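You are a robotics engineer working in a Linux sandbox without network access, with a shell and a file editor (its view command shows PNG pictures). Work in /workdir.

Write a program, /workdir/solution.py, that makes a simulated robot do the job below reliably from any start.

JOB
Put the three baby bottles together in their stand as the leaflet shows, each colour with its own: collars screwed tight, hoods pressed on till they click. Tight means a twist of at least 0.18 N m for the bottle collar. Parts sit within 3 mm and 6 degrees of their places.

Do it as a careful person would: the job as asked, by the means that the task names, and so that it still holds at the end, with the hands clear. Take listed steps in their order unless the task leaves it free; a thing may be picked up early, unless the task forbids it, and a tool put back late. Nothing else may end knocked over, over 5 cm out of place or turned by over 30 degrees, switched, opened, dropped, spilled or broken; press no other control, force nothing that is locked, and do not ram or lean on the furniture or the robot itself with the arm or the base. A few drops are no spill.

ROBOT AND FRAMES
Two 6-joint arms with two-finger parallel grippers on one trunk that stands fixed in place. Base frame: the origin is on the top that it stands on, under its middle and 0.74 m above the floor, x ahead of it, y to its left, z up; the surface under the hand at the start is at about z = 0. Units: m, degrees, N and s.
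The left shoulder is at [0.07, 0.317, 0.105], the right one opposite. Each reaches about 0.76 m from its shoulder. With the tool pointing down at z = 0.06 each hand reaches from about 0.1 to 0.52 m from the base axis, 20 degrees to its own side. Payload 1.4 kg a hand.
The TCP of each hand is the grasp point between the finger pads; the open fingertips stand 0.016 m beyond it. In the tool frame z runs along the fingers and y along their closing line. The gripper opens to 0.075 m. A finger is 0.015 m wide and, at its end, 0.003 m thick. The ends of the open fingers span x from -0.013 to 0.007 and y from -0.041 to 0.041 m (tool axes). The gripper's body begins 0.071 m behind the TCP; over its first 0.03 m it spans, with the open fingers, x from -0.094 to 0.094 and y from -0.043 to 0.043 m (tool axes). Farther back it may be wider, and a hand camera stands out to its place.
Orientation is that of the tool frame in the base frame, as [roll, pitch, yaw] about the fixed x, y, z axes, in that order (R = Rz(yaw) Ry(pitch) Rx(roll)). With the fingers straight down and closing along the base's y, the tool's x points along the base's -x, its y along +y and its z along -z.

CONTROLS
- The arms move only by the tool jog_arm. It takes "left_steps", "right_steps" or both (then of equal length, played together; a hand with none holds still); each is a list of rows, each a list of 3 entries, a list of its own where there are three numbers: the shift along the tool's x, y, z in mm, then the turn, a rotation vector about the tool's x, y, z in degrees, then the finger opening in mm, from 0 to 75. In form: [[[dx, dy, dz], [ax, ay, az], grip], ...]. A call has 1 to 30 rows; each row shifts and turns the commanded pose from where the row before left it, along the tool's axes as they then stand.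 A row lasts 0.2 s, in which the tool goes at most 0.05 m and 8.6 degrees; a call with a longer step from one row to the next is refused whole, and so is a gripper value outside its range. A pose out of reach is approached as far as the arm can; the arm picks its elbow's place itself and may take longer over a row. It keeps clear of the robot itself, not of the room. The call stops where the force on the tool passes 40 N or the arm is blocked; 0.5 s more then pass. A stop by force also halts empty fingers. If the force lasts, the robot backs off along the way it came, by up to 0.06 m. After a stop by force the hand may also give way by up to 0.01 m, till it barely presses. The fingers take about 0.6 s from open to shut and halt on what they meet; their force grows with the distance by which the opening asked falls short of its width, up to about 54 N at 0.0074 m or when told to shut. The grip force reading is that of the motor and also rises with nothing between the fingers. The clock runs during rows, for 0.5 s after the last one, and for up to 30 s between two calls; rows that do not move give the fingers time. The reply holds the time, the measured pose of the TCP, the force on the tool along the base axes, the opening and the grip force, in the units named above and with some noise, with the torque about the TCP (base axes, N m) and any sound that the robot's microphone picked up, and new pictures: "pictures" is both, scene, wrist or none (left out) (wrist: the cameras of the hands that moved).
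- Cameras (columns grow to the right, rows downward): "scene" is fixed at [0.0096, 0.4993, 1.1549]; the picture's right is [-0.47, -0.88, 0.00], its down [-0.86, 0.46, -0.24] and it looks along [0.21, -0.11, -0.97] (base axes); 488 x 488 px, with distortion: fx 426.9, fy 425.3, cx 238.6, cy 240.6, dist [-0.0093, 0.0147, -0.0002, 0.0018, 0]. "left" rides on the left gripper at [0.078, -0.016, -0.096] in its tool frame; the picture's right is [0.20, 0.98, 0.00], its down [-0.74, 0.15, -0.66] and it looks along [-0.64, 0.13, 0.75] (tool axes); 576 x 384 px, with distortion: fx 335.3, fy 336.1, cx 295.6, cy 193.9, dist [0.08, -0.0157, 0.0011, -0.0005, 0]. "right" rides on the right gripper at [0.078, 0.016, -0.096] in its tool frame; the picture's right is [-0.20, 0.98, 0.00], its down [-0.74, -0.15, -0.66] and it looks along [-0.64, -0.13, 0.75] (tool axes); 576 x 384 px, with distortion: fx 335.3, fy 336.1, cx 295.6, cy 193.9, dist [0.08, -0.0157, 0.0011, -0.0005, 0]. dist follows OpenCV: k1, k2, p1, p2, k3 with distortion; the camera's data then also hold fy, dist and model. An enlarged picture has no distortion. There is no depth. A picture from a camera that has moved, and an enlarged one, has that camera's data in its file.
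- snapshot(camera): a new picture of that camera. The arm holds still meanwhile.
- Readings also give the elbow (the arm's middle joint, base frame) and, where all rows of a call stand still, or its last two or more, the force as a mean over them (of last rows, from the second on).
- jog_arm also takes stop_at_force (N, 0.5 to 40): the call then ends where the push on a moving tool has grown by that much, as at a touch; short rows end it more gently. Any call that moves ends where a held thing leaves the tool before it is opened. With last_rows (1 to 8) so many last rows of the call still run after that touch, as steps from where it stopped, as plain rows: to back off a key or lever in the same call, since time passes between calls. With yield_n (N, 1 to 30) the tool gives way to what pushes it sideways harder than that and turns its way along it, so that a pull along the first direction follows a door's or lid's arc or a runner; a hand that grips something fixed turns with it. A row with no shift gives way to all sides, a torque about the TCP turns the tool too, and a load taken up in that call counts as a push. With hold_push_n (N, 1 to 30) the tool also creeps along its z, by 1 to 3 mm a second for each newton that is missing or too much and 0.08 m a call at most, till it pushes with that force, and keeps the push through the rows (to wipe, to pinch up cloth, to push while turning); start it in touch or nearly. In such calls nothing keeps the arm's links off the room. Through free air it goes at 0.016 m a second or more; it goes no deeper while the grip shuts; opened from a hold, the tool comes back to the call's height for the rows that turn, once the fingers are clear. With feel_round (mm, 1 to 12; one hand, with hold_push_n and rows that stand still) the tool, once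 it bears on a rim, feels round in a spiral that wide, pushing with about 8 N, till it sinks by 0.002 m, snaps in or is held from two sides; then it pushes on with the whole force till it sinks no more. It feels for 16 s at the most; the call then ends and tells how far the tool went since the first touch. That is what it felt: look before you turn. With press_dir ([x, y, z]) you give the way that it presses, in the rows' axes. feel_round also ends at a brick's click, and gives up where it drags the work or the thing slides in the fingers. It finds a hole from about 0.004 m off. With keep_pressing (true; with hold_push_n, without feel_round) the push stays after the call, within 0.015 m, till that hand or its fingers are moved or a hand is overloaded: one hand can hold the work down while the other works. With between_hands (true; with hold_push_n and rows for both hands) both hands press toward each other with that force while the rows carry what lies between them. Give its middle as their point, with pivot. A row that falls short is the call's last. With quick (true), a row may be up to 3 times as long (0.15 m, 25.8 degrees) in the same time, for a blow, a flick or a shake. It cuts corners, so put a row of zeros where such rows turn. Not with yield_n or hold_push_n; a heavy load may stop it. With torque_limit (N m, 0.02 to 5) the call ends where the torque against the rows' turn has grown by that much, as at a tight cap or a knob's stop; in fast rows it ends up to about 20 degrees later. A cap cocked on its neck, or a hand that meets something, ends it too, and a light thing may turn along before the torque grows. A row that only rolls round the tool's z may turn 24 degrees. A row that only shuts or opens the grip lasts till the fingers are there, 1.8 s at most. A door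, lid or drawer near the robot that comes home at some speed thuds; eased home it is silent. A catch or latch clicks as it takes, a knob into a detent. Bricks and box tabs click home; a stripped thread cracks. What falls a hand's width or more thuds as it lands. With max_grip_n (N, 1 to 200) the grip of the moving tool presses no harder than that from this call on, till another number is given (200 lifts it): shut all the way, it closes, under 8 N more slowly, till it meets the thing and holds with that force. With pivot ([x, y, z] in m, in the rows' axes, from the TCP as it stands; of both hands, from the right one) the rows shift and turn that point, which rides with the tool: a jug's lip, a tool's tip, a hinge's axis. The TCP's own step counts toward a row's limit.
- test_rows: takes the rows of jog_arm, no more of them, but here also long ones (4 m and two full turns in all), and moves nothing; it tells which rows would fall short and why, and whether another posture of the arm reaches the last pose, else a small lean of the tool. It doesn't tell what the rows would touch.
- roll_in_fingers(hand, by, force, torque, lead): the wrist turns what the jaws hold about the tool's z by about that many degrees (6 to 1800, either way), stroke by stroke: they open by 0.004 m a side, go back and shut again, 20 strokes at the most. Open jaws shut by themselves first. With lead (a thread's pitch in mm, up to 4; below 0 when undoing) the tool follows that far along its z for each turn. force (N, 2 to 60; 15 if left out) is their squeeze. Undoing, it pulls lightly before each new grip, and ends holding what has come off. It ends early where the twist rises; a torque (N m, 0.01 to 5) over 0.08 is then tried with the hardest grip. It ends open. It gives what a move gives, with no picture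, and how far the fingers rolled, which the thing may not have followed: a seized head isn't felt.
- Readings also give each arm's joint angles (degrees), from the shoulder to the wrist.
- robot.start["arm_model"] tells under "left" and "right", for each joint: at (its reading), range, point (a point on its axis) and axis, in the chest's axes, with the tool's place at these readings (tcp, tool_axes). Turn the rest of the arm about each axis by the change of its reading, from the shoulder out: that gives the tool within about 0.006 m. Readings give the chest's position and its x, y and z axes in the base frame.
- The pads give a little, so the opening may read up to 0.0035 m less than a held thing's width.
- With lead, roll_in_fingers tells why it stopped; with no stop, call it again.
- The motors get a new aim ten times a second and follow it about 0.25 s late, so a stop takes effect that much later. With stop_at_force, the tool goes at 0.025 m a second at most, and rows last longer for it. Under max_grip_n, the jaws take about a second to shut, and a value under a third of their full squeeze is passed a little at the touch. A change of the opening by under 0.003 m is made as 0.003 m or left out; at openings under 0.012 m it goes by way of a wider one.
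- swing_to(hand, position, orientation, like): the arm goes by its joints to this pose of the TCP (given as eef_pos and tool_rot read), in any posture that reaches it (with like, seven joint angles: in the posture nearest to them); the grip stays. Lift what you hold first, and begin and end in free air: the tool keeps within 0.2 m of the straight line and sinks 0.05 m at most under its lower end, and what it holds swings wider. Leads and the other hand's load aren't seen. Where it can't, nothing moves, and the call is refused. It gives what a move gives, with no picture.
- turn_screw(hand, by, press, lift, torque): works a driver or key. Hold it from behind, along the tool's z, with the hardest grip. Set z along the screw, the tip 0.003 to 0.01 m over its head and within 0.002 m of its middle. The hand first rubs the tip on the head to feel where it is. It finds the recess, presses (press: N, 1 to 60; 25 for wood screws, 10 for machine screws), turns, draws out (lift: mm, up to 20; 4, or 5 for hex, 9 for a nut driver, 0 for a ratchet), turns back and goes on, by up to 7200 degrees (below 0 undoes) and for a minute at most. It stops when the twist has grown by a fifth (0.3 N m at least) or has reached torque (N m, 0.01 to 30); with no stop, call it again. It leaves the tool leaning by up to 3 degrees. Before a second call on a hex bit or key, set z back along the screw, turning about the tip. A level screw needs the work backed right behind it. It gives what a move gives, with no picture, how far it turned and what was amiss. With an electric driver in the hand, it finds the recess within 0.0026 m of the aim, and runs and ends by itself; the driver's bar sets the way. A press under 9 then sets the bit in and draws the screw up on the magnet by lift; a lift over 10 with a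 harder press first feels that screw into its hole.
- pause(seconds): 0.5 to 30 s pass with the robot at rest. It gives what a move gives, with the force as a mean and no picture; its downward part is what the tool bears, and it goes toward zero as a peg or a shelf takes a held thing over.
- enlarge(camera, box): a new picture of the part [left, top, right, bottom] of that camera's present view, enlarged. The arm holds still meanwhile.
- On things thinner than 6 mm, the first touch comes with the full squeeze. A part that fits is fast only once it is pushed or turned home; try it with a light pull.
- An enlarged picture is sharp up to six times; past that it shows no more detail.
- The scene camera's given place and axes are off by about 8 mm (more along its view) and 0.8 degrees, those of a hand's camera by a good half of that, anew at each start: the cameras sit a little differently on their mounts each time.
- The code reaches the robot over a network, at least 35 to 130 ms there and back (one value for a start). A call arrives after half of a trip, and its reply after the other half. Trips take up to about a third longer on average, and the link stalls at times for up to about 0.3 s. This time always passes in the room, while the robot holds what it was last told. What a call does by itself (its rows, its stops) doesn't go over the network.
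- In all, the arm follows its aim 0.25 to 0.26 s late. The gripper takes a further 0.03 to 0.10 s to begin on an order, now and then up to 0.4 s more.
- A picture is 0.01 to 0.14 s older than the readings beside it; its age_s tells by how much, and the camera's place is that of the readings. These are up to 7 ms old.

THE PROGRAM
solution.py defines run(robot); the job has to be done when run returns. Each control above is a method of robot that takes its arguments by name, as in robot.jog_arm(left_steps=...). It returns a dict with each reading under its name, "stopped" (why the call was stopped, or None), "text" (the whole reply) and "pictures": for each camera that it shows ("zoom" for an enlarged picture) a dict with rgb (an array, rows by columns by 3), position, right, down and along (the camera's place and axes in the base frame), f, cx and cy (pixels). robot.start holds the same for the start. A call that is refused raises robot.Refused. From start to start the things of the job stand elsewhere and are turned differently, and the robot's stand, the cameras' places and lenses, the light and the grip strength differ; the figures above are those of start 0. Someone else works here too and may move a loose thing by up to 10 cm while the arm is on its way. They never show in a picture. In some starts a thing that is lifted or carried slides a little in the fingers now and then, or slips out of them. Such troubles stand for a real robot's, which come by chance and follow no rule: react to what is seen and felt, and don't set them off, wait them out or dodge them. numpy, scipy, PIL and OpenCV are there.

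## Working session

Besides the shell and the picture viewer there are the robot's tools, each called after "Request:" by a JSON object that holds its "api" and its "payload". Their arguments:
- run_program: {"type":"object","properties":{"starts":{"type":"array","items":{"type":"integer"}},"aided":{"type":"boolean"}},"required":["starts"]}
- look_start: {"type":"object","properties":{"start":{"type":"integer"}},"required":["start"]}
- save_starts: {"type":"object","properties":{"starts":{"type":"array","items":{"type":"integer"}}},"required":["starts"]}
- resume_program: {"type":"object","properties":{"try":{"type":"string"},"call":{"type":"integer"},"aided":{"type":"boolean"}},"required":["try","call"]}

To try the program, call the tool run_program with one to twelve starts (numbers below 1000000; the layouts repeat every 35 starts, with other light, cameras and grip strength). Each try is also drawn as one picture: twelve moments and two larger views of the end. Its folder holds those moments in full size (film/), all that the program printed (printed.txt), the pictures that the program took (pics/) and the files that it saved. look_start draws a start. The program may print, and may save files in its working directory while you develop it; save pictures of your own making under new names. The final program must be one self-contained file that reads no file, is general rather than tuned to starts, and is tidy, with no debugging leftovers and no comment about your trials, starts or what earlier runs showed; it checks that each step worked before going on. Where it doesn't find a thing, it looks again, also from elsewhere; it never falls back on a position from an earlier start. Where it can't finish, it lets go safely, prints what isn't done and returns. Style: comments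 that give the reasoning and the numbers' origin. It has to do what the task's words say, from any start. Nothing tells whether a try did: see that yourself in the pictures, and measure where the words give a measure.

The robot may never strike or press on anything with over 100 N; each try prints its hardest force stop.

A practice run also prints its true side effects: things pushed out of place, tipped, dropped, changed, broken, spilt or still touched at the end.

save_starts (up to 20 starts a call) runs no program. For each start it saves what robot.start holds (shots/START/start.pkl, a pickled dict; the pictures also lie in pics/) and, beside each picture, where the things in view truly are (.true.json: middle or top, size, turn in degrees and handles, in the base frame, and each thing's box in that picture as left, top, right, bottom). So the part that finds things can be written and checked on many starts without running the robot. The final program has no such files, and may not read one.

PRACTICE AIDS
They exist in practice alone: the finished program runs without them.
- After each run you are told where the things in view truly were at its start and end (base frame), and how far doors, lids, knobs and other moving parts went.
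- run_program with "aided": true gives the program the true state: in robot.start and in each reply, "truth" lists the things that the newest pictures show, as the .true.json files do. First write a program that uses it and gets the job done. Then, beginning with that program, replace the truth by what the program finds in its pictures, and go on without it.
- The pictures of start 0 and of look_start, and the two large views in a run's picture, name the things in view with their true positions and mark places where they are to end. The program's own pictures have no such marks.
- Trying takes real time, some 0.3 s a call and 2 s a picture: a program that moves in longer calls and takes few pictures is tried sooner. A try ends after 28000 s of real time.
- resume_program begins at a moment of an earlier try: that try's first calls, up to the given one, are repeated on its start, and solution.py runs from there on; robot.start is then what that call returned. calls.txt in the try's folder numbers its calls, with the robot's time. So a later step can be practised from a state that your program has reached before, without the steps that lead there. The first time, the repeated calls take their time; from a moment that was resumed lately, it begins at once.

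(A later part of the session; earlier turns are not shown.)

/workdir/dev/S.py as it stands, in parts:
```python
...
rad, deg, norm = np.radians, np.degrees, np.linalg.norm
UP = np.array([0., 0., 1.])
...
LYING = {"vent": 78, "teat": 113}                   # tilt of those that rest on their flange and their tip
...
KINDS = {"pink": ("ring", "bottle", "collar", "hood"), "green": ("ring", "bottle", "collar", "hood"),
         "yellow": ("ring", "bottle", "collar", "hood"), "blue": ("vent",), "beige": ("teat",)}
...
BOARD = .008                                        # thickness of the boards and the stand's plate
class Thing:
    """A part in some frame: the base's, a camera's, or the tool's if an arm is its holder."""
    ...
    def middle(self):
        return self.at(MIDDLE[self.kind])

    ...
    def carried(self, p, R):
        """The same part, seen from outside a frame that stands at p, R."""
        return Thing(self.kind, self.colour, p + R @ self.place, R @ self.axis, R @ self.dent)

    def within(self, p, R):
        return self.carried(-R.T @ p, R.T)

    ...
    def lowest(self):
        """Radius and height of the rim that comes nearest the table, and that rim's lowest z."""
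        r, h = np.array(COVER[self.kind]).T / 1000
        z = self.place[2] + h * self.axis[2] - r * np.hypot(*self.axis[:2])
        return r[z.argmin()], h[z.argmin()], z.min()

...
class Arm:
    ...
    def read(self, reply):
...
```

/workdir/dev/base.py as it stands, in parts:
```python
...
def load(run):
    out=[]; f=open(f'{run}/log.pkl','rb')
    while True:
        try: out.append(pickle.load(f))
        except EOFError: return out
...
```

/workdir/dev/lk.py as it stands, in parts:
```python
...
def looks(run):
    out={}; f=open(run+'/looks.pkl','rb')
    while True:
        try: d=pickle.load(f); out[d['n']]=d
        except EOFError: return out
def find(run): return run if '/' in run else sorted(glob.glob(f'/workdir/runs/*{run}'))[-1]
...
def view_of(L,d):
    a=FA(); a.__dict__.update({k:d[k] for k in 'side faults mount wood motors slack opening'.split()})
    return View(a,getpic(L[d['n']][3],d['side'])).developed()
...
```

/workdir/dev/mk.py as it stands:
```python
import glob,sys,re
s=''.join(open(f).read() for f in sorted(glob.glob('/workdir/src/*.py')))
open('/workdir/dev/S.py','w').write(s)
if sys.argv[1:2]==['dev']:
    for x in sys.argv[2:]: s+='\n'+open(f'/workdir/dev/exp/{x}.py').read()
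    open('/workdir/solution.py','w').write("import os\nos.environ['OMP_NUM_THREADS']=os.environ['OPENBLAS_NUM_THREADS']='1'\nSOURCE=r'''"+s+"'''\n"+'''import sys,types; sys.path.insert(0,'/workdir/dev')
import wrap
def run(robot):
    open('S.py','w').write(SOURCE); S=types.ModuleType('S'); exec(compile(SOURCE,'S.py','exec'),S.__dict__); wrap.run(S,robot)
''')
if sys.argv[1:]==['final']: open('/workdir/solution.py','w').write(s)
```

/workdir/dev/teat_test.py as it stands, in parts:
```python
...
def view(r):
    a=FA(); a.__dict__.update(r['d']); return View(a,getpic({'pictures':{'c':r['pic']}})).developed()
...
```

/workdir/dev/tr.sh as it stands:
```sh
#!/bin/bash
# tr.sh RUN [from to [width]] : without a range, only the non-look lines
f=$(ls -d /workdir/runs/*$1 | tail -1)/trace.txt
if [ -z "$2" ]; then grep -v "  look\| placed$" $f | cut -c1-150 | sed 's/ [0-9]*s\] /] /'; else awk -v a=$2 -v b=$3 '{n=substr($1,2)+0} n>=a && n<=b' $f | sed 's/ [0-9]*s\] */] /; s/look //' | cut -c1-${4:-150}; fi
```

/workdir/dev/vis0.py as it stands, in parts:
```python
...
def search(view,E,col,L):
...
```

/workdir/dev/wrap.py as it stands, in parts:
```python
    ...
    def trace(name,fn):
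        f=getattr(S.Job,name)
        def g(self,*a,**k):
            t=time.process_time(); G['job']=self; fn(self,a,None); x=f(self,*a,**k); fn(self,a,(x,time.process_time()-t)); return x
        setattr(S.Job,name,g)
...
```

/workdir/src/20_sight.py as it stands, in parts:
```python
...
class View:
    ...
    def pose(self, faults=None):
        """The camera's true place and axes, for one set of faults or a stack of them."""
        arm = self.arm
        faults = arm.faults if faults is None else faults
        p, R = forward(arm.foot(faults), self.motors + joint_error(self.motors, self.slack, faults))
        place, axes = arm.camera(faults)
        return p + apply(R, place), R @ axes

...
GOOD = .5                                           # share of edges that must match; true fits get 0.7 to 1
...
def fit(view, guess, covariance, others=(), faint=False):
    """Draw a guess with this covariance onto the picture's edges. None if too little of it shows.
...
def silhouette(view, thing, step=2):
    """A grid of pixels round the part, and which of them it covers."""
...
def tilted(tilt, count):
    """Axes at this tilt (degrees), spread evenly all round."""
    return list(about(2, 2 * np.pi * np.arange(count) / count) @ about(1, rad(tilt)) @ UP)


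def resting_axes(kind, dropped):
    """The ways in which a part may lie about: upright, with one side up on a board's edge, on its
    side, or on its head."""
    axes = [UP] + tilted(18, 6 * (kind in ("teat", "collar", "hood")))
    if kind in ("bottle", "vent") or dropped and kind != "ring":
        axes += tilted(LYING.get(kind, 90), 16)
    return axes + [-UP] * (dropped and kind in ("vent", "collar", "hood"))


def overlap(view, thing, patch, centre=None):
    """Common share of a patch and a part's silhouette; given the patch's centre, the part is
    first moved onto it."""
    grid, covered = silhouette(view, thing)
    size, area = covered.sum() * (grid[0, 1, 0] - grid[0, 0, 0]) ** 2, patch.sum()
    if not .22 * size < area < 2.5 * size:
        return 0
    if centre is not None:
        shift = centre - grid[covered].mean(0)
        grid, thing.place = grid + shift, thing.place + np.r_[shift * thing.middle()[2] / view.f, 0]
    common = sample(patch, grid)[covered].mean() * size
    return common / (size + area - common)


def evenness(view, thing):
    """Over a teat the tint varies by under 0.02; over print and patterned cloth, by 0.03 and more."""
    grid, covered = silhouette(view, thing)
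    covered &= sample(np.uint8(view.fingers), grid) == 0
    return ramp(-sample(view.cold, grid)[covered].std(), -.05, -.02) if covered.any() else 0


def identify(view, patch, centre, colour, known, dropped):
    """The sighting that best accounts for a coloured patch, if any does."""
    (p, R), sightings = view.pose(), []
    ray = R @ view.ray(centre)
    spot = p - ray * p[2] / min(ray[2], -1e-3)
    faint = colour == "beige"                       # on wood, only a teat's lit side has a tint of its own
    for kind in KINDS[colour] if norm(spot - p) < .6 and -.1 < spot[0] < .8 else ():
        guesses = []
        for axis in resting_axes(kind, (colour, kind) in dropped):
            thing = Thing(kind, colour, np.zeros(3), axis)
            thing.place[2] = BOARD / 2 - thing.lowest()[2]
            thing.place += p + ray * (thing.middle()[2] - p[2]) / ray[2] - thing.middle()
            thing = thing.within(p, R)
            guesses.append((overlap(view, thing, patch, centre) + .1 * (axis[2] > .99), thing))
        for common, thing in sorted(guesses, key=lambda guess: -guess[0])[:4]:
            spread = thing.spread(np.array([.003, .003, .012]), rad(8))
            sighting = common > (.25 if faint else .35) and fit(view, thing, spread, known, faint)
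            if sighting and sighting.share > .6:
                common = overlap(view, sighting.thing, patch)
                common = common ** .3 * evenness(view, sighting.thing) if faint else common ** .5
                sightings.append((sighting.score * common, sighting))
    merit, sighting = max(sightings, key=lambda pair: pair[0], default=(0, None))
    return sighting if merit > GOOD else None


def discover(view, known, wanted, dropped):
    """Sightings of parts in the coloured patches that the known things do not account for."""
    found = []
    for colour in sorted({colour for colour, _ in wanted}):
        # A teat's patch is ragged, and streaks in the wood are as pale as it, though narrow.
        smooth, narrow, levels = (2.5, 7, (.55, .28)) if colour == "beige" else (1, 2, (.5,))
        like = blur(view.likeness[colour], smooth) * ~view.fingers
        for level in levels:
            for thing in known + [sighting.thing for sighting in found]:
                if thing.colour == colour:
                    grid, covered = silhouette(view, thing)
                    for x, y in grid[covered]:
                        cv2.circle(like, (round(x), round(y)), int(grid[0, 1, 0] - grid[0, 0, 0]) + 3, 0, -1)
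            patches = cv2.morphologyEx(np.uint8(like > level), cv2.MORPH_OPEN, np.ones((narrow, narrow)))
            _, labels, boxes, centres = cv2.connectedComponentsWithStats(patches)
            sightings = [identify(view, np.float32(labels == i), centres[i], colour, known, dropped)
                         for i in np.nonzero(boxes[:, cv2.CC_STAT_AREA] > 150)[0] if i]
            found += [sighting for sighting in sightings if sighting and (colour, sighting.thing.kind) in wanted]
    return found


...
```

```bash
cd /workdir; dev/tr.sh 040_start4 194 262 170 | cut -c1-170
```

```text
[194] trouble: the left arm was stopped in row 27 (left hand): the held thing left the tool; the commanded pose is now the measured one
[196] back_out [0.23 0.21 0.13]
[199] back_out [0.25 0.22 0.18]
[201] l  inspect<find gh94/10 pc82/10 yc87/8 ph82/10 yh87/6 yb95/10
[201] grip yellow bottle [0.42 0.15 0.03] axis [-0.39 -0.92 -0.  ] left lean 55 h 68 q [-42.  40.  86.  67. -33.  67.] 0.4s
[203] l  check<pick gr86/6 yr60/4 yb96/10
[206] l  check<pick pc92/5 yb94/10
[210] l  watch<pick yb*96/8 gr89/8 pc82/4 yr61/5
[210] put yellow bottle lean 54 open 0.0509 q [ 12.  -1. 126.  33.  51.  62.]
[212] l  watch<line_up yb*98/8 gh90/9 yc95/10 ph83/10
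[214] l  watch<line_up yb*98/8 gh96/9 yc94/10 ph87/10
[216] l  watch<line_up yb*98/8 gh94/9 yc92/10 ph87/10
[217] let_go off [ 0.19  0.58 -1.09] F [0.3 1.8 3.8] 
[220] l  sits<accept gh93/9 yc95/8 ph76/10 yb90/5
[220] sits True [ 0.76 -0.18 -0.61] tilt 1.1
[220] yellow bottle placed
[222] l  inspect<find gr94/4 bv98/8 bv85/10 bt93/10 bt91/10 gb91/10
[222] grip green bottle [0.24 0.39 0.03] axis [-0.38  0.93  0.01] left lean 50 h 68 q [ 61.  16. 128.  64.  30. -43.] 0.5s
[224] l  check<pick gb98/10
[227] l  check<pick gb98/10
[232] l  watch<pick gb*96/8
[232] put green bottle lean 50 open 0.0514 q [  7. -14. 134.  46.  49.  72.]
[234] l  watch<line_up gb*99/9 gh92/10 pc88/10 yc74/3 yh0/5! yb97/7
[236] l  watch<line_up gb*100/9 gh93/10 pc92/10 yh0/3? pb29/7! yb98/7
[238] l  watch<line_up gb*99/9 gh92/9 pc91/10 yb99/7 pb32/7!
[239] let_go off [ 0.83 -1.69 -0.9 ] F [0.  1.3 7.3] 
[242] l  sits<accept gh93/10 pc90/10 yc92/3 yh0/8! yb96/5 gb81/5
[242] sits True [ 1.39 -0.47  0.59] tilt 1.9
[242] green bottle placed
[243] l  sits<accept gh93/10 pc90/10 yc88/4 yh0/8! yb96/5 gb83/5
[245] l  inspect<sits gr55/6 pr56/6 pc89/7 yr90/6 bv73/8 yb79/10 gb73/8 pb5/10! -pink bottle
[245] sits False [ 0.27 -0.15 -0.11] tilt 0.0
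[247] l  find gc75/4 gr13/4! pr55/9 pc84/5 yc97/10 ph97/4 gb68/9
[249] l  find gc87/7 pr45/6? pc83/3 yr62/4 yb58/4
[251] l  find pr30/10! yr79/6 bv95/7 bv75/3 gr83/6 yb58/10 gb50/9
[253] l  find pc79/3 yr83/5 gr85/6 pr65/10 yb71/7 gb66/10
[255] l  find gc81/10 gr84/6 yc91/10 yr86/4 pr4/3? gb54/10
[257] l  find gr85/6 pc87/10 pr38/9! yb79/8 gb35/10!
[259] l  find bv88/10 bv89/5 bv68/10 bt87/10 bt92/10 bt93/10
[261] l  find gr97/3 yr84/4 bv89/10 bv73/3 pr57/8 bt92/10 yb81/8
```

```bash
cd /workdir; python3 dev/mk.py; python3 dev/lk.py 040_start4 242 245 248 250 252 254 -n 3
```

```text
(no output)
```

View /workdir/v/a.png

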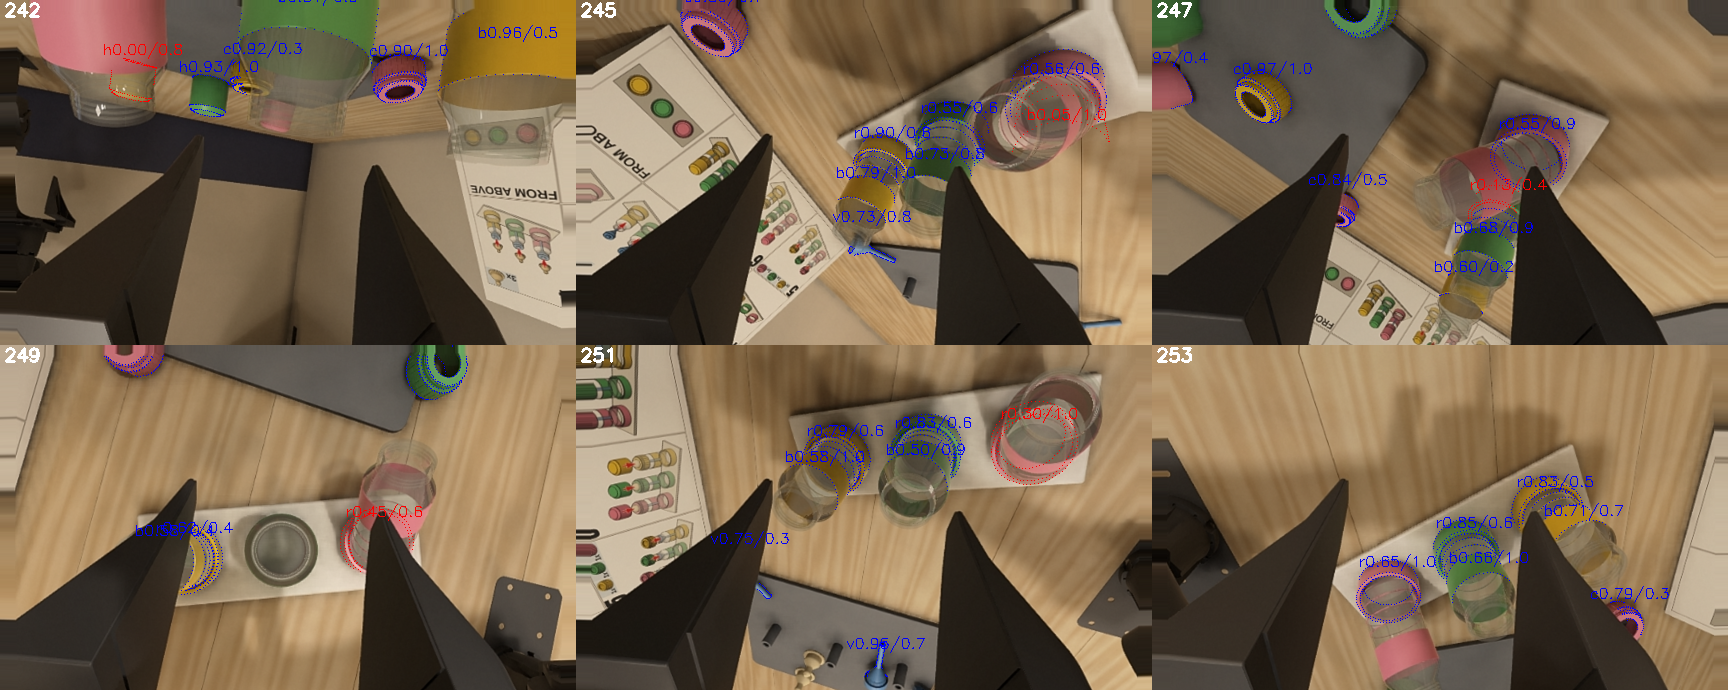

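```bash
cd /workdir; cp -r src old/src_run040; cat > /tmp/e1.py <<'EOF'
import sys; sys.path.insert(0,'dev'); from ed import *
s=open('src/20_sight.py').read()
a=s.index('def resting_axes'); b=s.index('def overlap')
s=s[:a]+'''def resting_axes(kind, dropped):
    """The ways in which a part may lie about: upright, with one side up on a board's edge, on its
    side, or on its head."""
    axes = [UP] + tilted(18, 6 * (kind in ("teat", "collar", "hood")))
    if kind in ("bottle", "vent") or dropped and kind != "ring":
        axes += tilted(LYING.get(kind, 90), 16)
    return axes + [-UP] * (dropped and kind in ("vent", "collar", "hood"))


def any_axes(kind):
    """Axes some 25 degrees apart, for a part that has caught on something in its fall."""
    tilts = np.arange(0, 91 if kind == "bottle" else 181, 22.5)     # a bottle's band is the same both ways
    return [axis for tilt in tilts for axis in tilted(tilt, max(round(16 * np.sin(rad(tilt))), 1))]


def apparent_size(view, thing):
    grid, covered = silhouette(view, thing)
    return covered.sum() * (grid[0, 1, 0] - grid[0, 0, 0]) ** 2


'''+s[b:]
a=s.index('def identify'); b=s.index('def discover')
s=s[:a]+'''def identify(view, patch, centre, colour, known, dropped):
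    """The sighting that best accounts for a coloured patch, if any does."""
    (p, R), merit, best = view.pose(), 0, None
    ray = R @ view.ray(centre)
    spot = p - ray * p[2] / min(ray[2], -1e-3)
    faint = colour == "beige"                       # on wood, only a teat's lit side has a tint of its own
    # Parts lie on the table. If none fits well there, a dropped one may have caught on something.
    cases = [(kind, False) for kind in KINDS[colour] if norm(spot - p) < .6 and -.1 < spot[0] < .8]
    cases += [(kind, True) for kind, _ in cases if (colour, kind) in dropped]
    for kind, caught in cases:
        if caught and merit > .8:
            break
        guesses = []
        for axis in any_axes(kind) if caught else resting_axes(kind, (colour, kind) in dropped):
            thing = Thing(kind, colour, np.zeros(3), axis)
            thing.place[2] = BOARD / 2 - thing.lowest()[2]
            way = ray * (thing.middle()[2] - p[2]) / ray[2]
            thing.place += p + way - thing.middle()
            if caught:                              # as near as the patch's size says, up to a stack's height
                nearer = 1 - np.sqrt(apparent_size(view, thing.within(p, R)) / patch.sum())
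                thing.place -= way * np.clip(nearer, 0, min(.14 / abs(way[2]), .7))
            thing = thing.within(p, R)
            guesses.append((overlap(view, thing, patch, centre) + .1 * (axis[2] > .99 and not caught), thing))
        for common, thing in sorted(guesses, key=lambda guess: -guess[0])[:4 + 2 * caught]:
            spread = thing.spread(np.array([.003, .003, .012]), rad(8))
            sighting = common > (.25 if faint else .35) and fit(view, thing, spread, known, faint)
            if sighting and sighting.share > .6:
                common = overlap(view, sighting.thing, patch)
                common = common ** .3 * evenness(view, sighting.thing) if faint else common ** .5
                if sighting.score * common - .1 * caught > merit:
                    merit, best = sighting.score * common - .1 * caught, sighting
    return best if merit > GOOD else None


'''+s[b:]
open('src/20_sight.py','w').write(s)
EOF
python3 /tmp/e1.py; python3 dev/mk.py
cat > dev/disc.py <<'EOF'
"re-run discover on recorded looks: disc.py RUN colour kind a b"
import sys; sys.path.insert(0,'/workdir/dev')
from lk import *
run=find(sys.argv[1]); sort=tuple(sys.argv[2:4]); a,b=map(int,sys.argv[4:6]); L=load(run); K=looks(run)
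for n in sorted(K):
    if not a<=n<=b: continue
    d=K[n]; v=view_of(L,d); P=v.pose()
    known=[Thing(*x).within(*P) for x,h,seated,cr in d['things'] if not h and (seated or (x[1],x[0])!=sort or sort[1] in('vent','teat'))]
    known=[s for s in known if .03<s.middle()[2] and norm(s.middle())<.6 and (abs(s.middle()[:2])-.03<s.middle()[2]*v.centre/v.f).all()]
    t=time.process_time(); F=discover(v,known,{sort},{sort}); t=time.process_time()-t
    print(n,f'{t:.1f}s',*[f'{s.thing} {s.score:.2f}/{s.share:.1f} {s.thing.carried(*P).place} tilt {deg(np.arccos(s.thing.carried(*P).axis[2])):.0f} {s.thing.carried(*P).axis};' for s in F])
EOF
python3 dev/disc.py 040_start4 pink bottle 245 305; grep -A12 "truly" runs/040_start4/printed.txt | head -5
```

```text
245 0.1s
247 0.4s pink bottle 0.81/1.0 [0.225 0.208 0.025] tilt 35 [ 0.206 -0.53   0.823];
249 0.1s
251 0.1s
253 0.3s pink bottle 0.81/0.9 [0.226 0.209 0.026] tilt 34 [ 0.194 -0.531  0.825];
255 0.0s
257 0.1s
259 0.0s
261 0.3s
263 0.0s
265 0.0s
267 0.0s
269 0.0s
271 0.0s
273 0.2s
275 0.0s
277 0.0s
279 0.0s
281 0.0s
283 0.1s
285 0.1s
287 0.0s
289 0.0s
291 0.0s
293 0.5s pink bottle 0.93/0.6 [0.226 0.209 0.025] tilt 35 [ 0.192 -0.539  0.82 ];
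295 0.0s
297 0.1s
299 0.0s
301 0.0s
303 0.1s
305 0.0s
```

```bash
cd /workdir; dev/tr.sh 040_start3 | grep -n "vent\|hood" | head -60
```

```text
14:[180] grip blue vent [0.2  0.49 0.02] axis [-0.99  0.07  0.12] left lean 55 h 75 q [ 91.  -7. 144.  45.  28. -84.] 0.3s
15:[189] put blue vent lean 54 open 0.0352 q [-20. -16. 127.  46. -50. -62.]
18:[203] grip blue vent [0.55 0.6  0.02] axis [-0.58  0.75  0.33] left lean 50 h 75 q [ 44.  64.  35.  67.  23. -76.] 0.3s
19:[212] trouble: the grip on the blue vent failed at 0 mm
22:[220] grip blue vent [0.44 0.8  0.02] axis [-0.64  0.73  0.24] left lean -70 h 75 q [ 55.  57.  48.  49.  15. 110.] 0.2s
23:[232] put blue vent lean -74 open 0.0352 q [-31.  28. 107.  61. -73.  69.]
26:[249] grip blue vent [0.56 0.58 0.01] axis [-0.88  0.41  0.22] left lean -45 h 75 q [35. 50. 59. 47. 24. 60.] 0.2s
27:[261] put blue vent lean -48 open 0.0348 q [ 62. -33. 146.  68.  48. -89.]
30:[290] trouble: the blue vent does not sit in its place
31:[351] trouble: no blue vent found
32:[412] trouble: no blue vent found
33:[473] trouble: no blue vent found
34:[498] grip blue vent [0.29 0.42 0.02] axis [-0.25  0.96  0.1 ] left lean 55 h 75 q [ 52.  25. 109.  71.  18. -52.] 0.2s
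35:[507] put blue vent lean 50 open 0.0352 q [-21. -37. 136.  59. -46. -60.]
126:[1082] grip green hood [ 0.41 -0.17  0.03] axis [ 0.01 -0.28  0.96] right lean 5 h 28 q [ 12.  31.  87.  54. -18. -18.] 3.2s
127:[1092] set_down green hood
129:[1103] grip pink hood [ 0.34 -0.17  0.03] axis [ 0.01 -0.23  0.97] left lean 40 h 28 q [-60.  49.  56.  49.   6.  16.] 0.2s
130:[1116] put pink hood lean 40 open 0.0511 q [ -4. -41. 129.  57. -21. -28.]
132:[1123] grip yellow hood [ 0.23 -0.18  0.03] axis [ 0.02 -0.17  0.98] left lean 30 h 28 q [-72.  45.  61.  54.   4.  10.] 0.2s
133:[1135] put yellow hood lean 30 open 0.0507 q [-2.  1. 98. 50. -1. -0.]
136:[1151] grip green hood [ 0.3  -0.27  0.03] axis [ 0.01 -0.    1.  ] left lean 40 h 28 q [-69.  55.  51.  35.   0.  -1.] 0.2s
137:[1163] put green hood lean 41 open 0.0507 q [  3. -25. 123.  42.   2.   3.]
140:[1189] trouble: no grip on the pink hood, and no way to push it
141:[1192] trouble: no grip on the pink hood, and no way to push it
142:[1195] trouble: no grip on the pink hood, and no way to push it
143:[1198] trouble: no grip on the pink hood, and no way to push it
144:[1201] trouble: no grip on the pink hood, and no way to push it
145:[1204] trouble: no grip on the pink hood, and no way to push it
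146:[1207] trouble: no grip on the pink hood, and no way to push it
147:[1210] trouble: no grip on the pink hood, and no way to push it
148:[1213] trouble: no grip on the pink hood, and no way to push it
149:[1216] trouble: no grip on the pink hood, and no way to push it
150:[1219] trouble: no grip on the pink hood, and no way to push it
151:[1223] trouble: no grip on the pink hood, and no way to push it
152:[1226] trouble: no grip on the pink hood, and no way to push it
153:[1229] trouble: no grip on the pink hood, and no way to push it
154:[1232] trouble: no grip on the pink hood, and no way to push it
155:[1235] trouble: no grip on the pink hood, and no way to push it
156:[1238] trouble: no grip on the pink hood, and no way to push it
157:[1241] trouble: no grip on the pink hood, and no way to push it
158:[1244] trouble: no grip on the pink hood, and no way to push it
159:[1247] trouble: no grip on the pink hood, and no way to push it
160:[1251] trouble: no grip on the pink hood, and no way to push it
161:[1254] trouble: no grip on the pink hood, and no way to push it
162:[1257] trouble: no grip on the pink hood, and no way to push it
166:[1270] green hood clicked
170:[1283] yellow hood clicked
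171:[1285] trouble: no grip on the pink hood, and no way to push it
172:[1288] trouble: no grip on the pink hood, and no way to push it
173:[1291] trouble: no grip on the pink hood, and no way to push it
174:[1294] trouble: no grip on the pink hood, and no way to push it
175:[1297] trouble: no grip on the pink hood, and no way to push it
176:[1300] trouble: no grip on the pink hood, and no way to push it
177:[1304] trouble: no grip on the pink hood, and no way to push it
178:[1307] trouble: no grip on the pink hood, and no way to push it
179:[1310] trouble: no grip on the pink hood, and no way to push it
180:[1313] trouble: no grip on the pink hood, and no way to push it
181:[1316] trouble: no grip on the pink hood, and no way to push it
182:[1319] trouble: no grip on the pink hood, and no way to push it
183:[1322] trouble: no grip on the pink hood, and no way to push it
```

```bash
cd /workdir; dev/tr.sh 040_start3 261 300 190; python3 dev/disc.py 040_start3 blue vent 288 350 | grep vent; dev/tr.sh 040_start3 473 512 190 | tail -22
```

```text
[261] l  watch<pick bv*70/8
[261] put blue vent lean -48 open 0.0348 q [ 62. -33. 146.  68.  48. -89.]
[263] l  watch<line_up bv*45/9! gc91/10 yr79/3 gr84/3 bv82/8 bt27/5? yb72/6 gb43/8!
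[264] l  watch<line_up bv*97/8 gc91/10 yr81/3 gr73/4 bv80/8 bt27/5? yb74/5 gb41/9!
[266] l  watch<line_up bv*98/7 gc75/7 gr78/5 bv82/4 gb50/4?
[269] l  watch<line_up bv*87/7 gr64/5 gb44/7!
[273] l  watch<line_up bv*85/7 gr73/5 gb45/6!
[277] l  watch<line_up bv*86/7 gr69/5 gb50/6?
[279] l  watch<line_up bv*85/7 gr72/5 gb45/6!
[281] let_go off [ 0.44 -5.33 12.66] F [-2.  -0.4  3.7] 
[284] l  sits<accept gc78/8 gr81/5 bv73/4 bv27/10! gb55/4 +blue vent[0.24 0.33 0.02]
[286] l  inspect<sits yr85/6 gr86/6 pr80/3 bv95/6 bv93/5 bv52/5 bt40/8! pb65/10 yb61/10 gb59/10 +blue vent[0.24 0.43 0.03]
[288] l  inspect<sits pr48/4? bv20/6! bv0/9! bv0/3? bt47/10! bt68/10 pb40/8! bt44/10! +beige teat[0.47 0.51 0.02] +beige teat[0.21 0.67 0.01] -beige teat -beige teat -blue vent
[290] l  inspect<sits yr83/3 pc91/10 gr83/5 bv93/5 bv91/4 bv32/8! yb71/7 pb58/8 bt82/5 gb80/10 -blue vent
[290] sits False [-5.52  3.65  0.12] tilt 10.5
[290] trouble: the blue vent does not sit in its place
[293] l  inspect<find gr96/3 pr88/5 bv0/6! yb75/3 pb83/10 bt95/10 -blue vent
[295] l  find gr93/6 bt96/10 gb78/6
[297] l  find yc94/6 yr82/5 pc88/10 gr83/6 pr93/6 bv93/3 bv91/3 pb79/10 yb78/10 bt40/10! gb83/10
[299] l  find bt92/7
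297 0.2s blue vent 0.88/0.8 [0.211 0.355 0.125] tilt 90 [ 0.983 -0.186 -0.001];
301 0.2s blue vent 0.94/0.9 [0.203 0.339 0.134] tilt 95 [ 0.992 -0.087 -0.093];
[473] l  find yr85/4 gr88/6 pr91/5 bv94/4 pb76/9 bt88/3 gb72/10
[473] trouble: no blue vent found
[476] l  find bt68/10 bt91/10 bt82/3
[478] l  find yc93/4 gh99/4 yr95/4 pc88/10 gr95/6 bv93/4 pb88/4 gb82/10 yb87/7
[480] l  find gc75/6 yc78/10 gh90/5 ph82/5 yh95/5
[482] l  find bt89/6 bt94/5 bt54/3
[484] l  find bt90/10
[486] l  find gc84/10 yc94/10 ph83/6 yh93/10 pc82/10 gr97/4
[488] l  find gh82/6 ph80/8 yh87/10
[490] l  find pr76/6 bv67/5 bt68/10 gb61/4 pb77/10 bt92/10 bt81/10
[492] l  find yr85/6 pc75/3 gr88/4 pr85/6 bv93/4 bv94/3 gb80/9 pb81/3 yb72/10
[494] l  find bt79/5 bt93/10
[496] l  find gr86/6 pr67/4 bv87/3 bv96/6 gb57/10 pb52/6 yb77/5 +blue vent[0.29 0.42 0.02]
[498] l  inspect<find yr81/3 gr91/4 pr93/6 bv94/4 bv96/3 bv80/10 gb81/9 pb76/5 yb81/6 bt88/9
[498] grip blue vent [0.29 0.42 0.02] axis [-0.25  0.96  0.1 ] left lean 55 h 75 q [ 52.  25. 109.  71.  18. -52.] 0.2s
[500] l  check<pick pr72/3 bv81/10 pb83/4
[503] l  check<pick pr77/3 bv78/8
[507] l  watch<pick bv*93/8 pr73/3 pb88/4
[507] put blue vent lean 50 open 0.0352 q [-21. -37. 136.  59. -46. -60.]
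[509] l  watch<line_up bv*90/8 bt73/10 bt89/4 bt78/10
[511] l  watch<line_up bv*89/8 bt70/10 bt95/6 bt80/10
```

```bash
cd /workdir; python3 dev/lk.py 040_start3 279 284 286 290 297 301 -n 3
```

```text
(no output)
```

View /workdir/v/a.png

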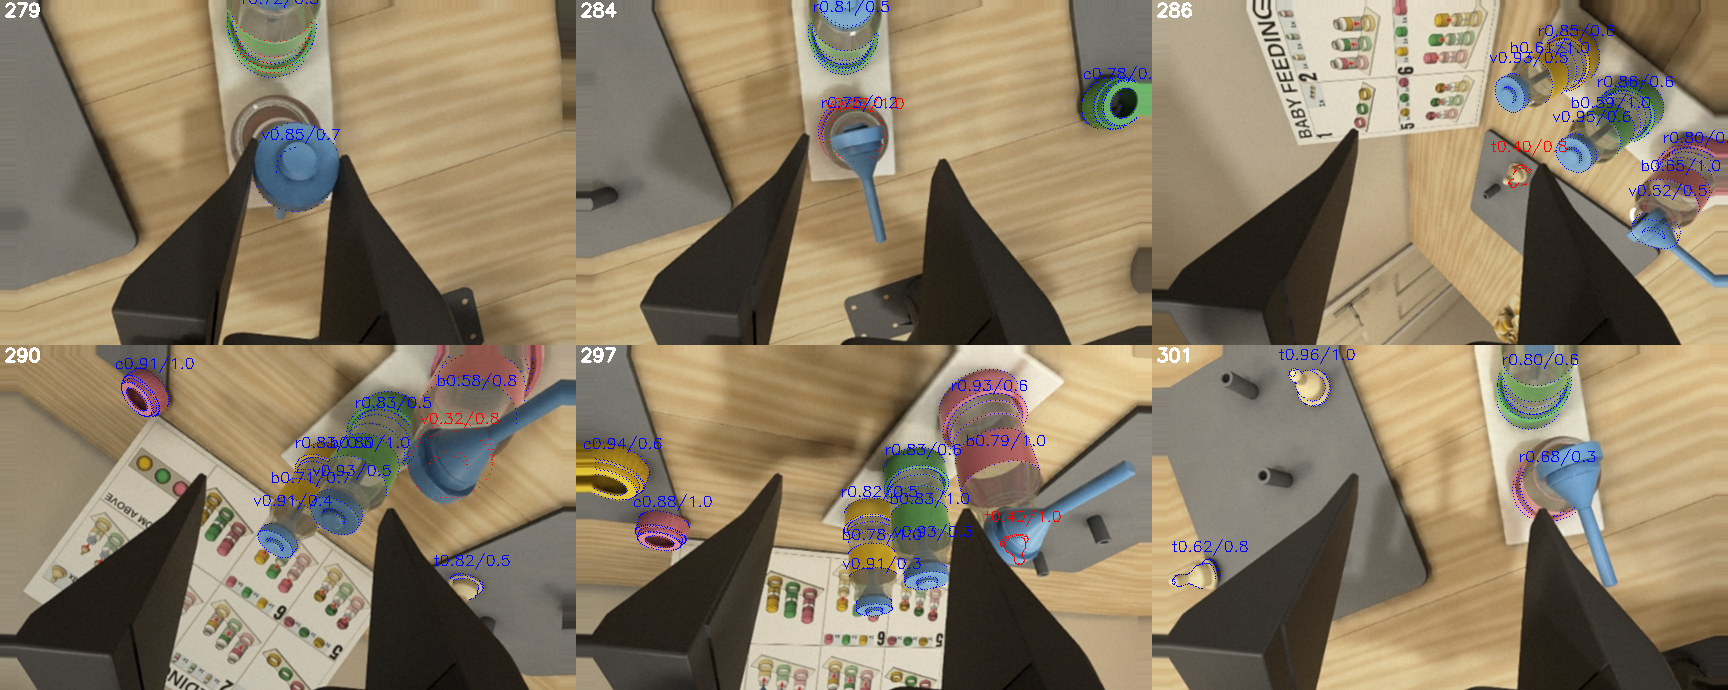

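```bash
cd /workdir; python3 dev/lk.py 040_start3 261 263 264 266 269 279 -n 3 -z 2 -c 150,20,430,290; grep -n "^\[26[2-9]\|^\[27\|^\[28[01]" runs/040_start3/trace.txt | wc -l; sed -n 262,282p runs/040_start3/calls.txt | cut -c1-200
```

```text
8
262 483.1 s jog_arm
263 483.2 s snapshot
264 483.6 s snapshot
265 485.7 s jog_arm
266 485.8 s snapshot
267 488.0 s jog_arm
268 489.0 s jog_arm
269 489.1 s snapshot
270 490.2 s jog_arm
271 491.2 s jog_arm
272 492.2 s jog_arm
273 492.3 s snapshot
274 493.4 s jog_arm
275 494.4 s jog_arm
276 495.4 s jog_arm
277 495.4 s snapshot
278 496.6 s jog_arm
279 496.7 s snapshot
280 498.4 s jog_arm
281 499.8 s jog_arm
282 501.0 s jog_arm
```

View /workdir/v/a.png

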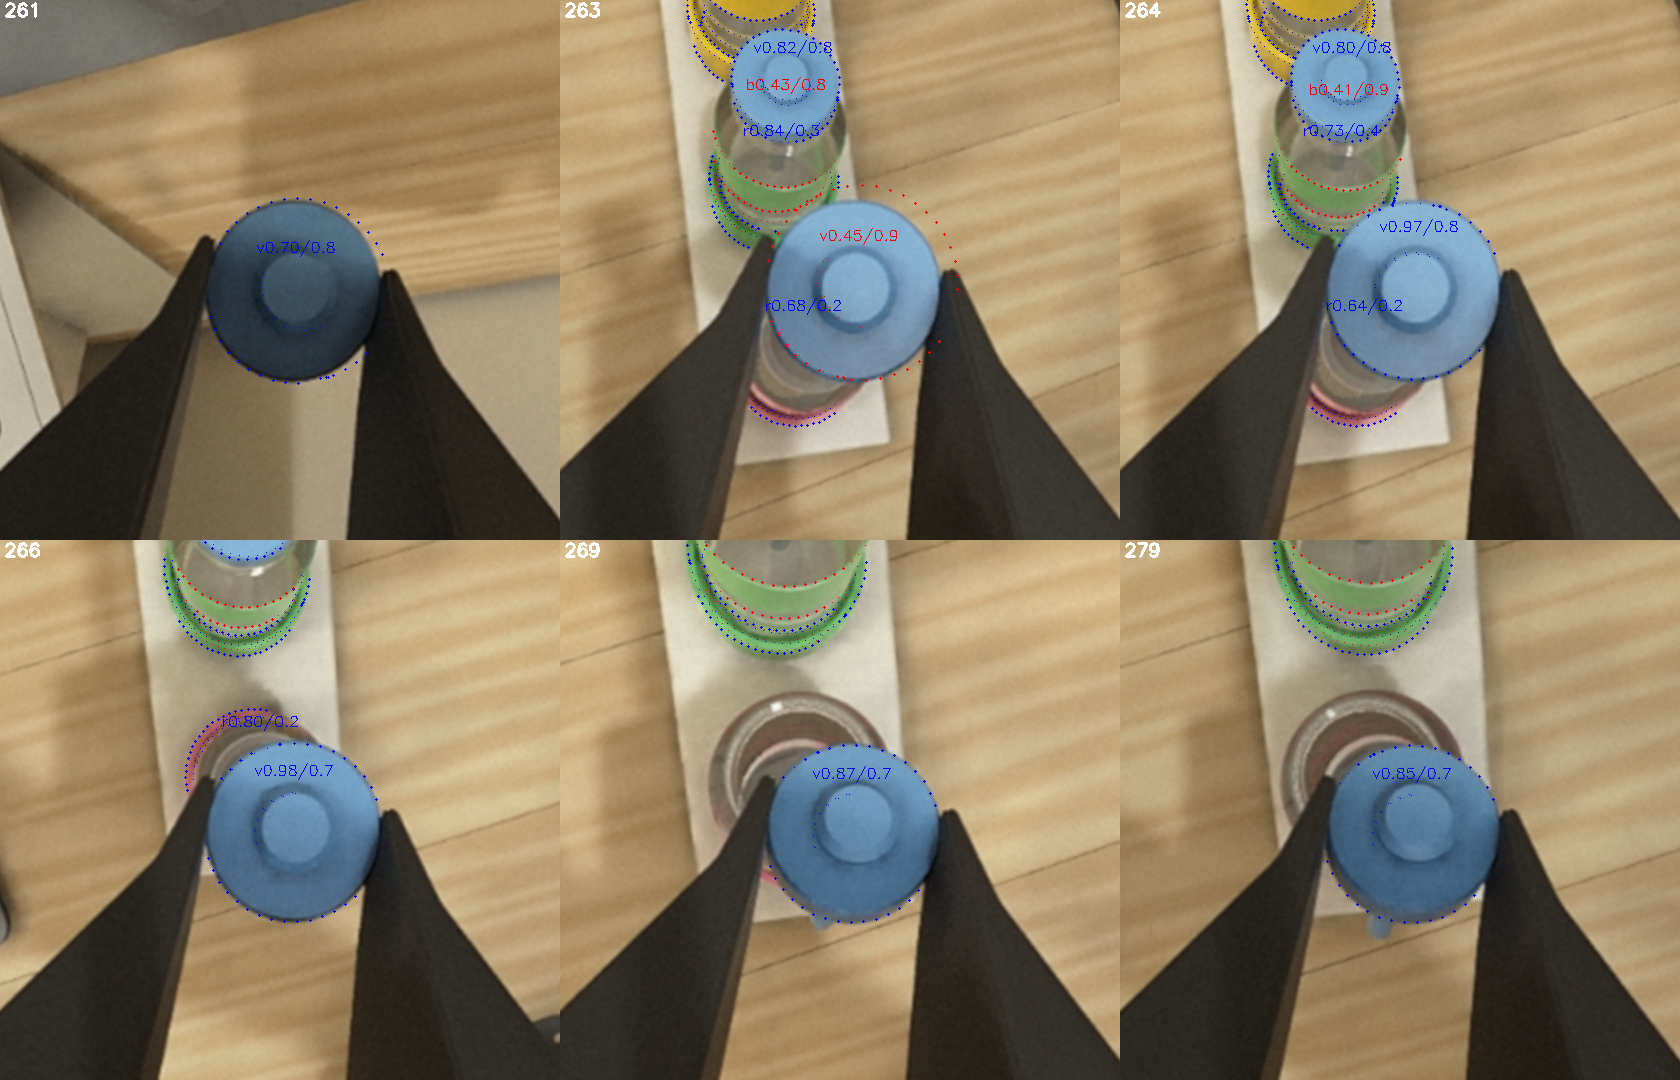

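```bash
cd /workdir; cat > /tmp/vl.py <<'EOF'
import glob,re,collections
rows=[]
for f in sorted(glob.glob('runs/0[2-4]*/trace.txt')):
    if int(f[5:8])<26: continue
    L=[l for l in open(f)]
    for i,l in enumerate(L):
        m=re.search(r'put (\w+) (\w+) lean (-?\d+)',l)
        if m:
            looks=0
            for l2 in L[i+1:]:
                if '  look' in l2: looks+='line_up' in l2; continue
                if 'placed' in l2: res='ok'; break
                if 'trouble' in l2: res=l2.split('trouble: ')[1][:70].strip(); break
            rows.append((m[2],int(m[3]),res,f[5:-10],looks,l.split()[0]))
for kind in ('bottle','vent','teat','collar','hood'):
    R=[r for r in rows if r[0]==kind]; print(kind,len(R),sum(r[2]!='ok' for r in R))
    if kind=='vent':
        for lo in range(-80,80,20): x=[r for r in R if lo<=r[1]<lo+20]; print('  ',lo,len(x),sum(r[2]!='ok' and 'held thing' not in r[2] for r in x),round(sum(r[4] for r in x)/max(len(x),1),1))
    for r in R:
        if r[2]!='ok' and 'held thing' not in r[2] and 'purpose' not in r[2] and int(r[3][:3])>=29: print('    ',r[1:])
EOF
python3 /tmp/vl.py
```

```text
bottle 227 8
vent 251 34
   -80 14 1 4.8
   -60 13 2 5.0
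   -40 18 2 4.4
   -20 0 0 0.0
   0 0 0 0.0
   20 2 1 4.0
   40 123 20 3.6
   60 81 6 3.4
     (-76, 'the yellow bottle is no longer where it was', '030_start143', 5, '[248')
     (56, 'the right arm was out of reach', '030_start153', 0, '[409')
     (56, 'the right arm was out of reach', '030_start153', 0, '[510')
     (54, 'the blue vent does not sit in its place', '030_start153', 3, '[532')
     (55, 'the right arm was out of reach', '034_start153', 0, '[425')
     (58, 'the blue vent does not go in', '037_start2010', 8, '[232')
     (-48, 'the blue vent does not sit in its place', '040_start3', 7, '[261')
     (59, 'the blue vent does not go in', '040_start48', 15, '[361')
     (65, 'the right arm does not reach', '040_start48', 4, '[433')
     (55, 'the right arm does not reach', '040_start48', 1, '[464')
teat 229 17
     (12, 'the beige teat does not sit in its place', '029_start109', 7, '[409')
collar 227 17
hood 222 16
     (22, 'the yellow hood does not lie in the fingers as it did', '030_start143', 4, '[894')
     (25, 'the yellow hood does not lie in the fingers as it did', '030_start143', 2, '[904')
```

```bash
cd /workdir; cat > /tmp/vl2.py <<'EOF'
import glob,re,collections,numpy as np
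rows=[]
for f in sorted(glob.glob('runs/0[2-4]*/trace.txt')):
    if int(f[5:8])<27: continue
    L=[l for l in open(f)]
    for i,l in enumerate(L):
        m=re.search(r'put (\w+) (\w+) lean (-?\d+)',l)
        if m:
            off=None
            for l2 in L[i+1:]:
                if 'let_go off' in l2: off=np.array(l2.split('off [')[1].split(']')[0].split(),float)
                if 'placed' in l2: res='ok'; break
                if 'trouble' in l2: res=l2.split('trouble: ')[1][:70].strip(); break
            if off is not None: rows.append((m[2],round(np.hypot(*off[:2]),1),res,f[5:-10],l.split()[0]))
for kind in ('bottle','vent','teat','collar','hood'):
    R=[r for r in rows if r[0]==kind]; print(kind,len(R),np.percentile([r[1] for r in R],[50,90,99]),sorted([r[1] for r in R if r[2]=='ok'])[-6:])
    for r in R:
        if r[2]!='ok': print('    ',r[1:])
EOF
python3 /tmp/vl2.py; dev/tr.sh 040_start48 352 470 140 | grep -v "watch<line" | head -60
```

```text
bottle 202 [0.8   1.9   3.196] [np.float64(2.7), np.float64(2.8), np.float64(2.8), np.float64(3.2), np.float64(3.6), np.float64(3.7)]
vent 201 [1.7 4.8 7. ] [np.float64(6.4), np.float64(6.4), np.float64(6.8), np.float64(7.0), np.float64(7.2), np.float64(7.3)]
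     (np.float64(1.3), 'the blue vent does not sit in its place', '030_start153', '[532')
     (np.float64(5.3), 'the blue vent does not sit in its place', '040_start3', '[261')
teat 197 [1.4   2.9   4.904] [np.float64(4.2), np.float64(4.6), np.float64(4.7), np.float64(4.9), np.float64(5.0), np.float64(6.4)]
     (np.float64(3.6), 'the beige teat does not sit in its place', '029_start109', '[409')
collar 194 [1.    2.    2.935] [np.float64(2.5), np.float64(2.6), np.float64(2.8), np.float64(2.9), np.float64(3.4), np.float64(4.4)]
hood 191 [2.   3.8  5.85] [np.float64(4.8), np.float64(4.9), np.float64(5.2), np.float64(5.5), np.float64(5.8), np.float64(6.3)]
     (np.float64(11.3), 'the green hood does not sit in its place', '027_start16', '[754')
[352] r  inspect<find ph82/3 bv93/10
[352] grip blue vent [ 0.35 -0.26  0.02] axis [-0.49 -0.85  0.21] right lean 60 h 75 q [-14.  -3. 136.  42. -17. 107.] 0.2s
[354] r  check<pick bv90/9
[357] r  check<pick bv84/8
[361] r  watch<pick bv*94/7
[361] put blue vent lean 59 open 0.0351 q [72. 32. 81.  8.  2.  1.]
[430] trouble: the blue vent does not go in
[431] back_out [0.26 0.27 0.15]
[433] back_out [0.25 0.26 0.19]
[433] put blue vent lean 65 open 0.0349 q [ 69.  30.  88.  -3. -12.  -8.]
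[440] trouble: the right arm does not reach
[441] back_out [0.26 0.26 0.21]
[445] back_out [0.25 0.25 0.25]
[445] set_down blue vent
[447] r  watch<set_down bv*93/7
[449] let_go off [0. 0. 0.] F [-1.3 -1.3  2. ] 
[452] r  set_down bv84/10
[454] r  inspect<find bv80/10
[454] grip blue vent [ 0.24 -0.27  0.01] axis [ 0.38 -0.9   0.19] right lean 55 h 75 q [-21.   3. 134.  60. -17.  44.] 0.3s
[456] r  check<pick bv89/10
[459] r  check<pick bv93/8
[464] r  watch<pick bv*94/7
[464] put blue vent lean 55 open 0.0349 q [ 76.  40.  65.  22. -20. -14.]
[466] trouble: the right arm does not reach
[467] back_out [0.18 0.29 0.21]
```

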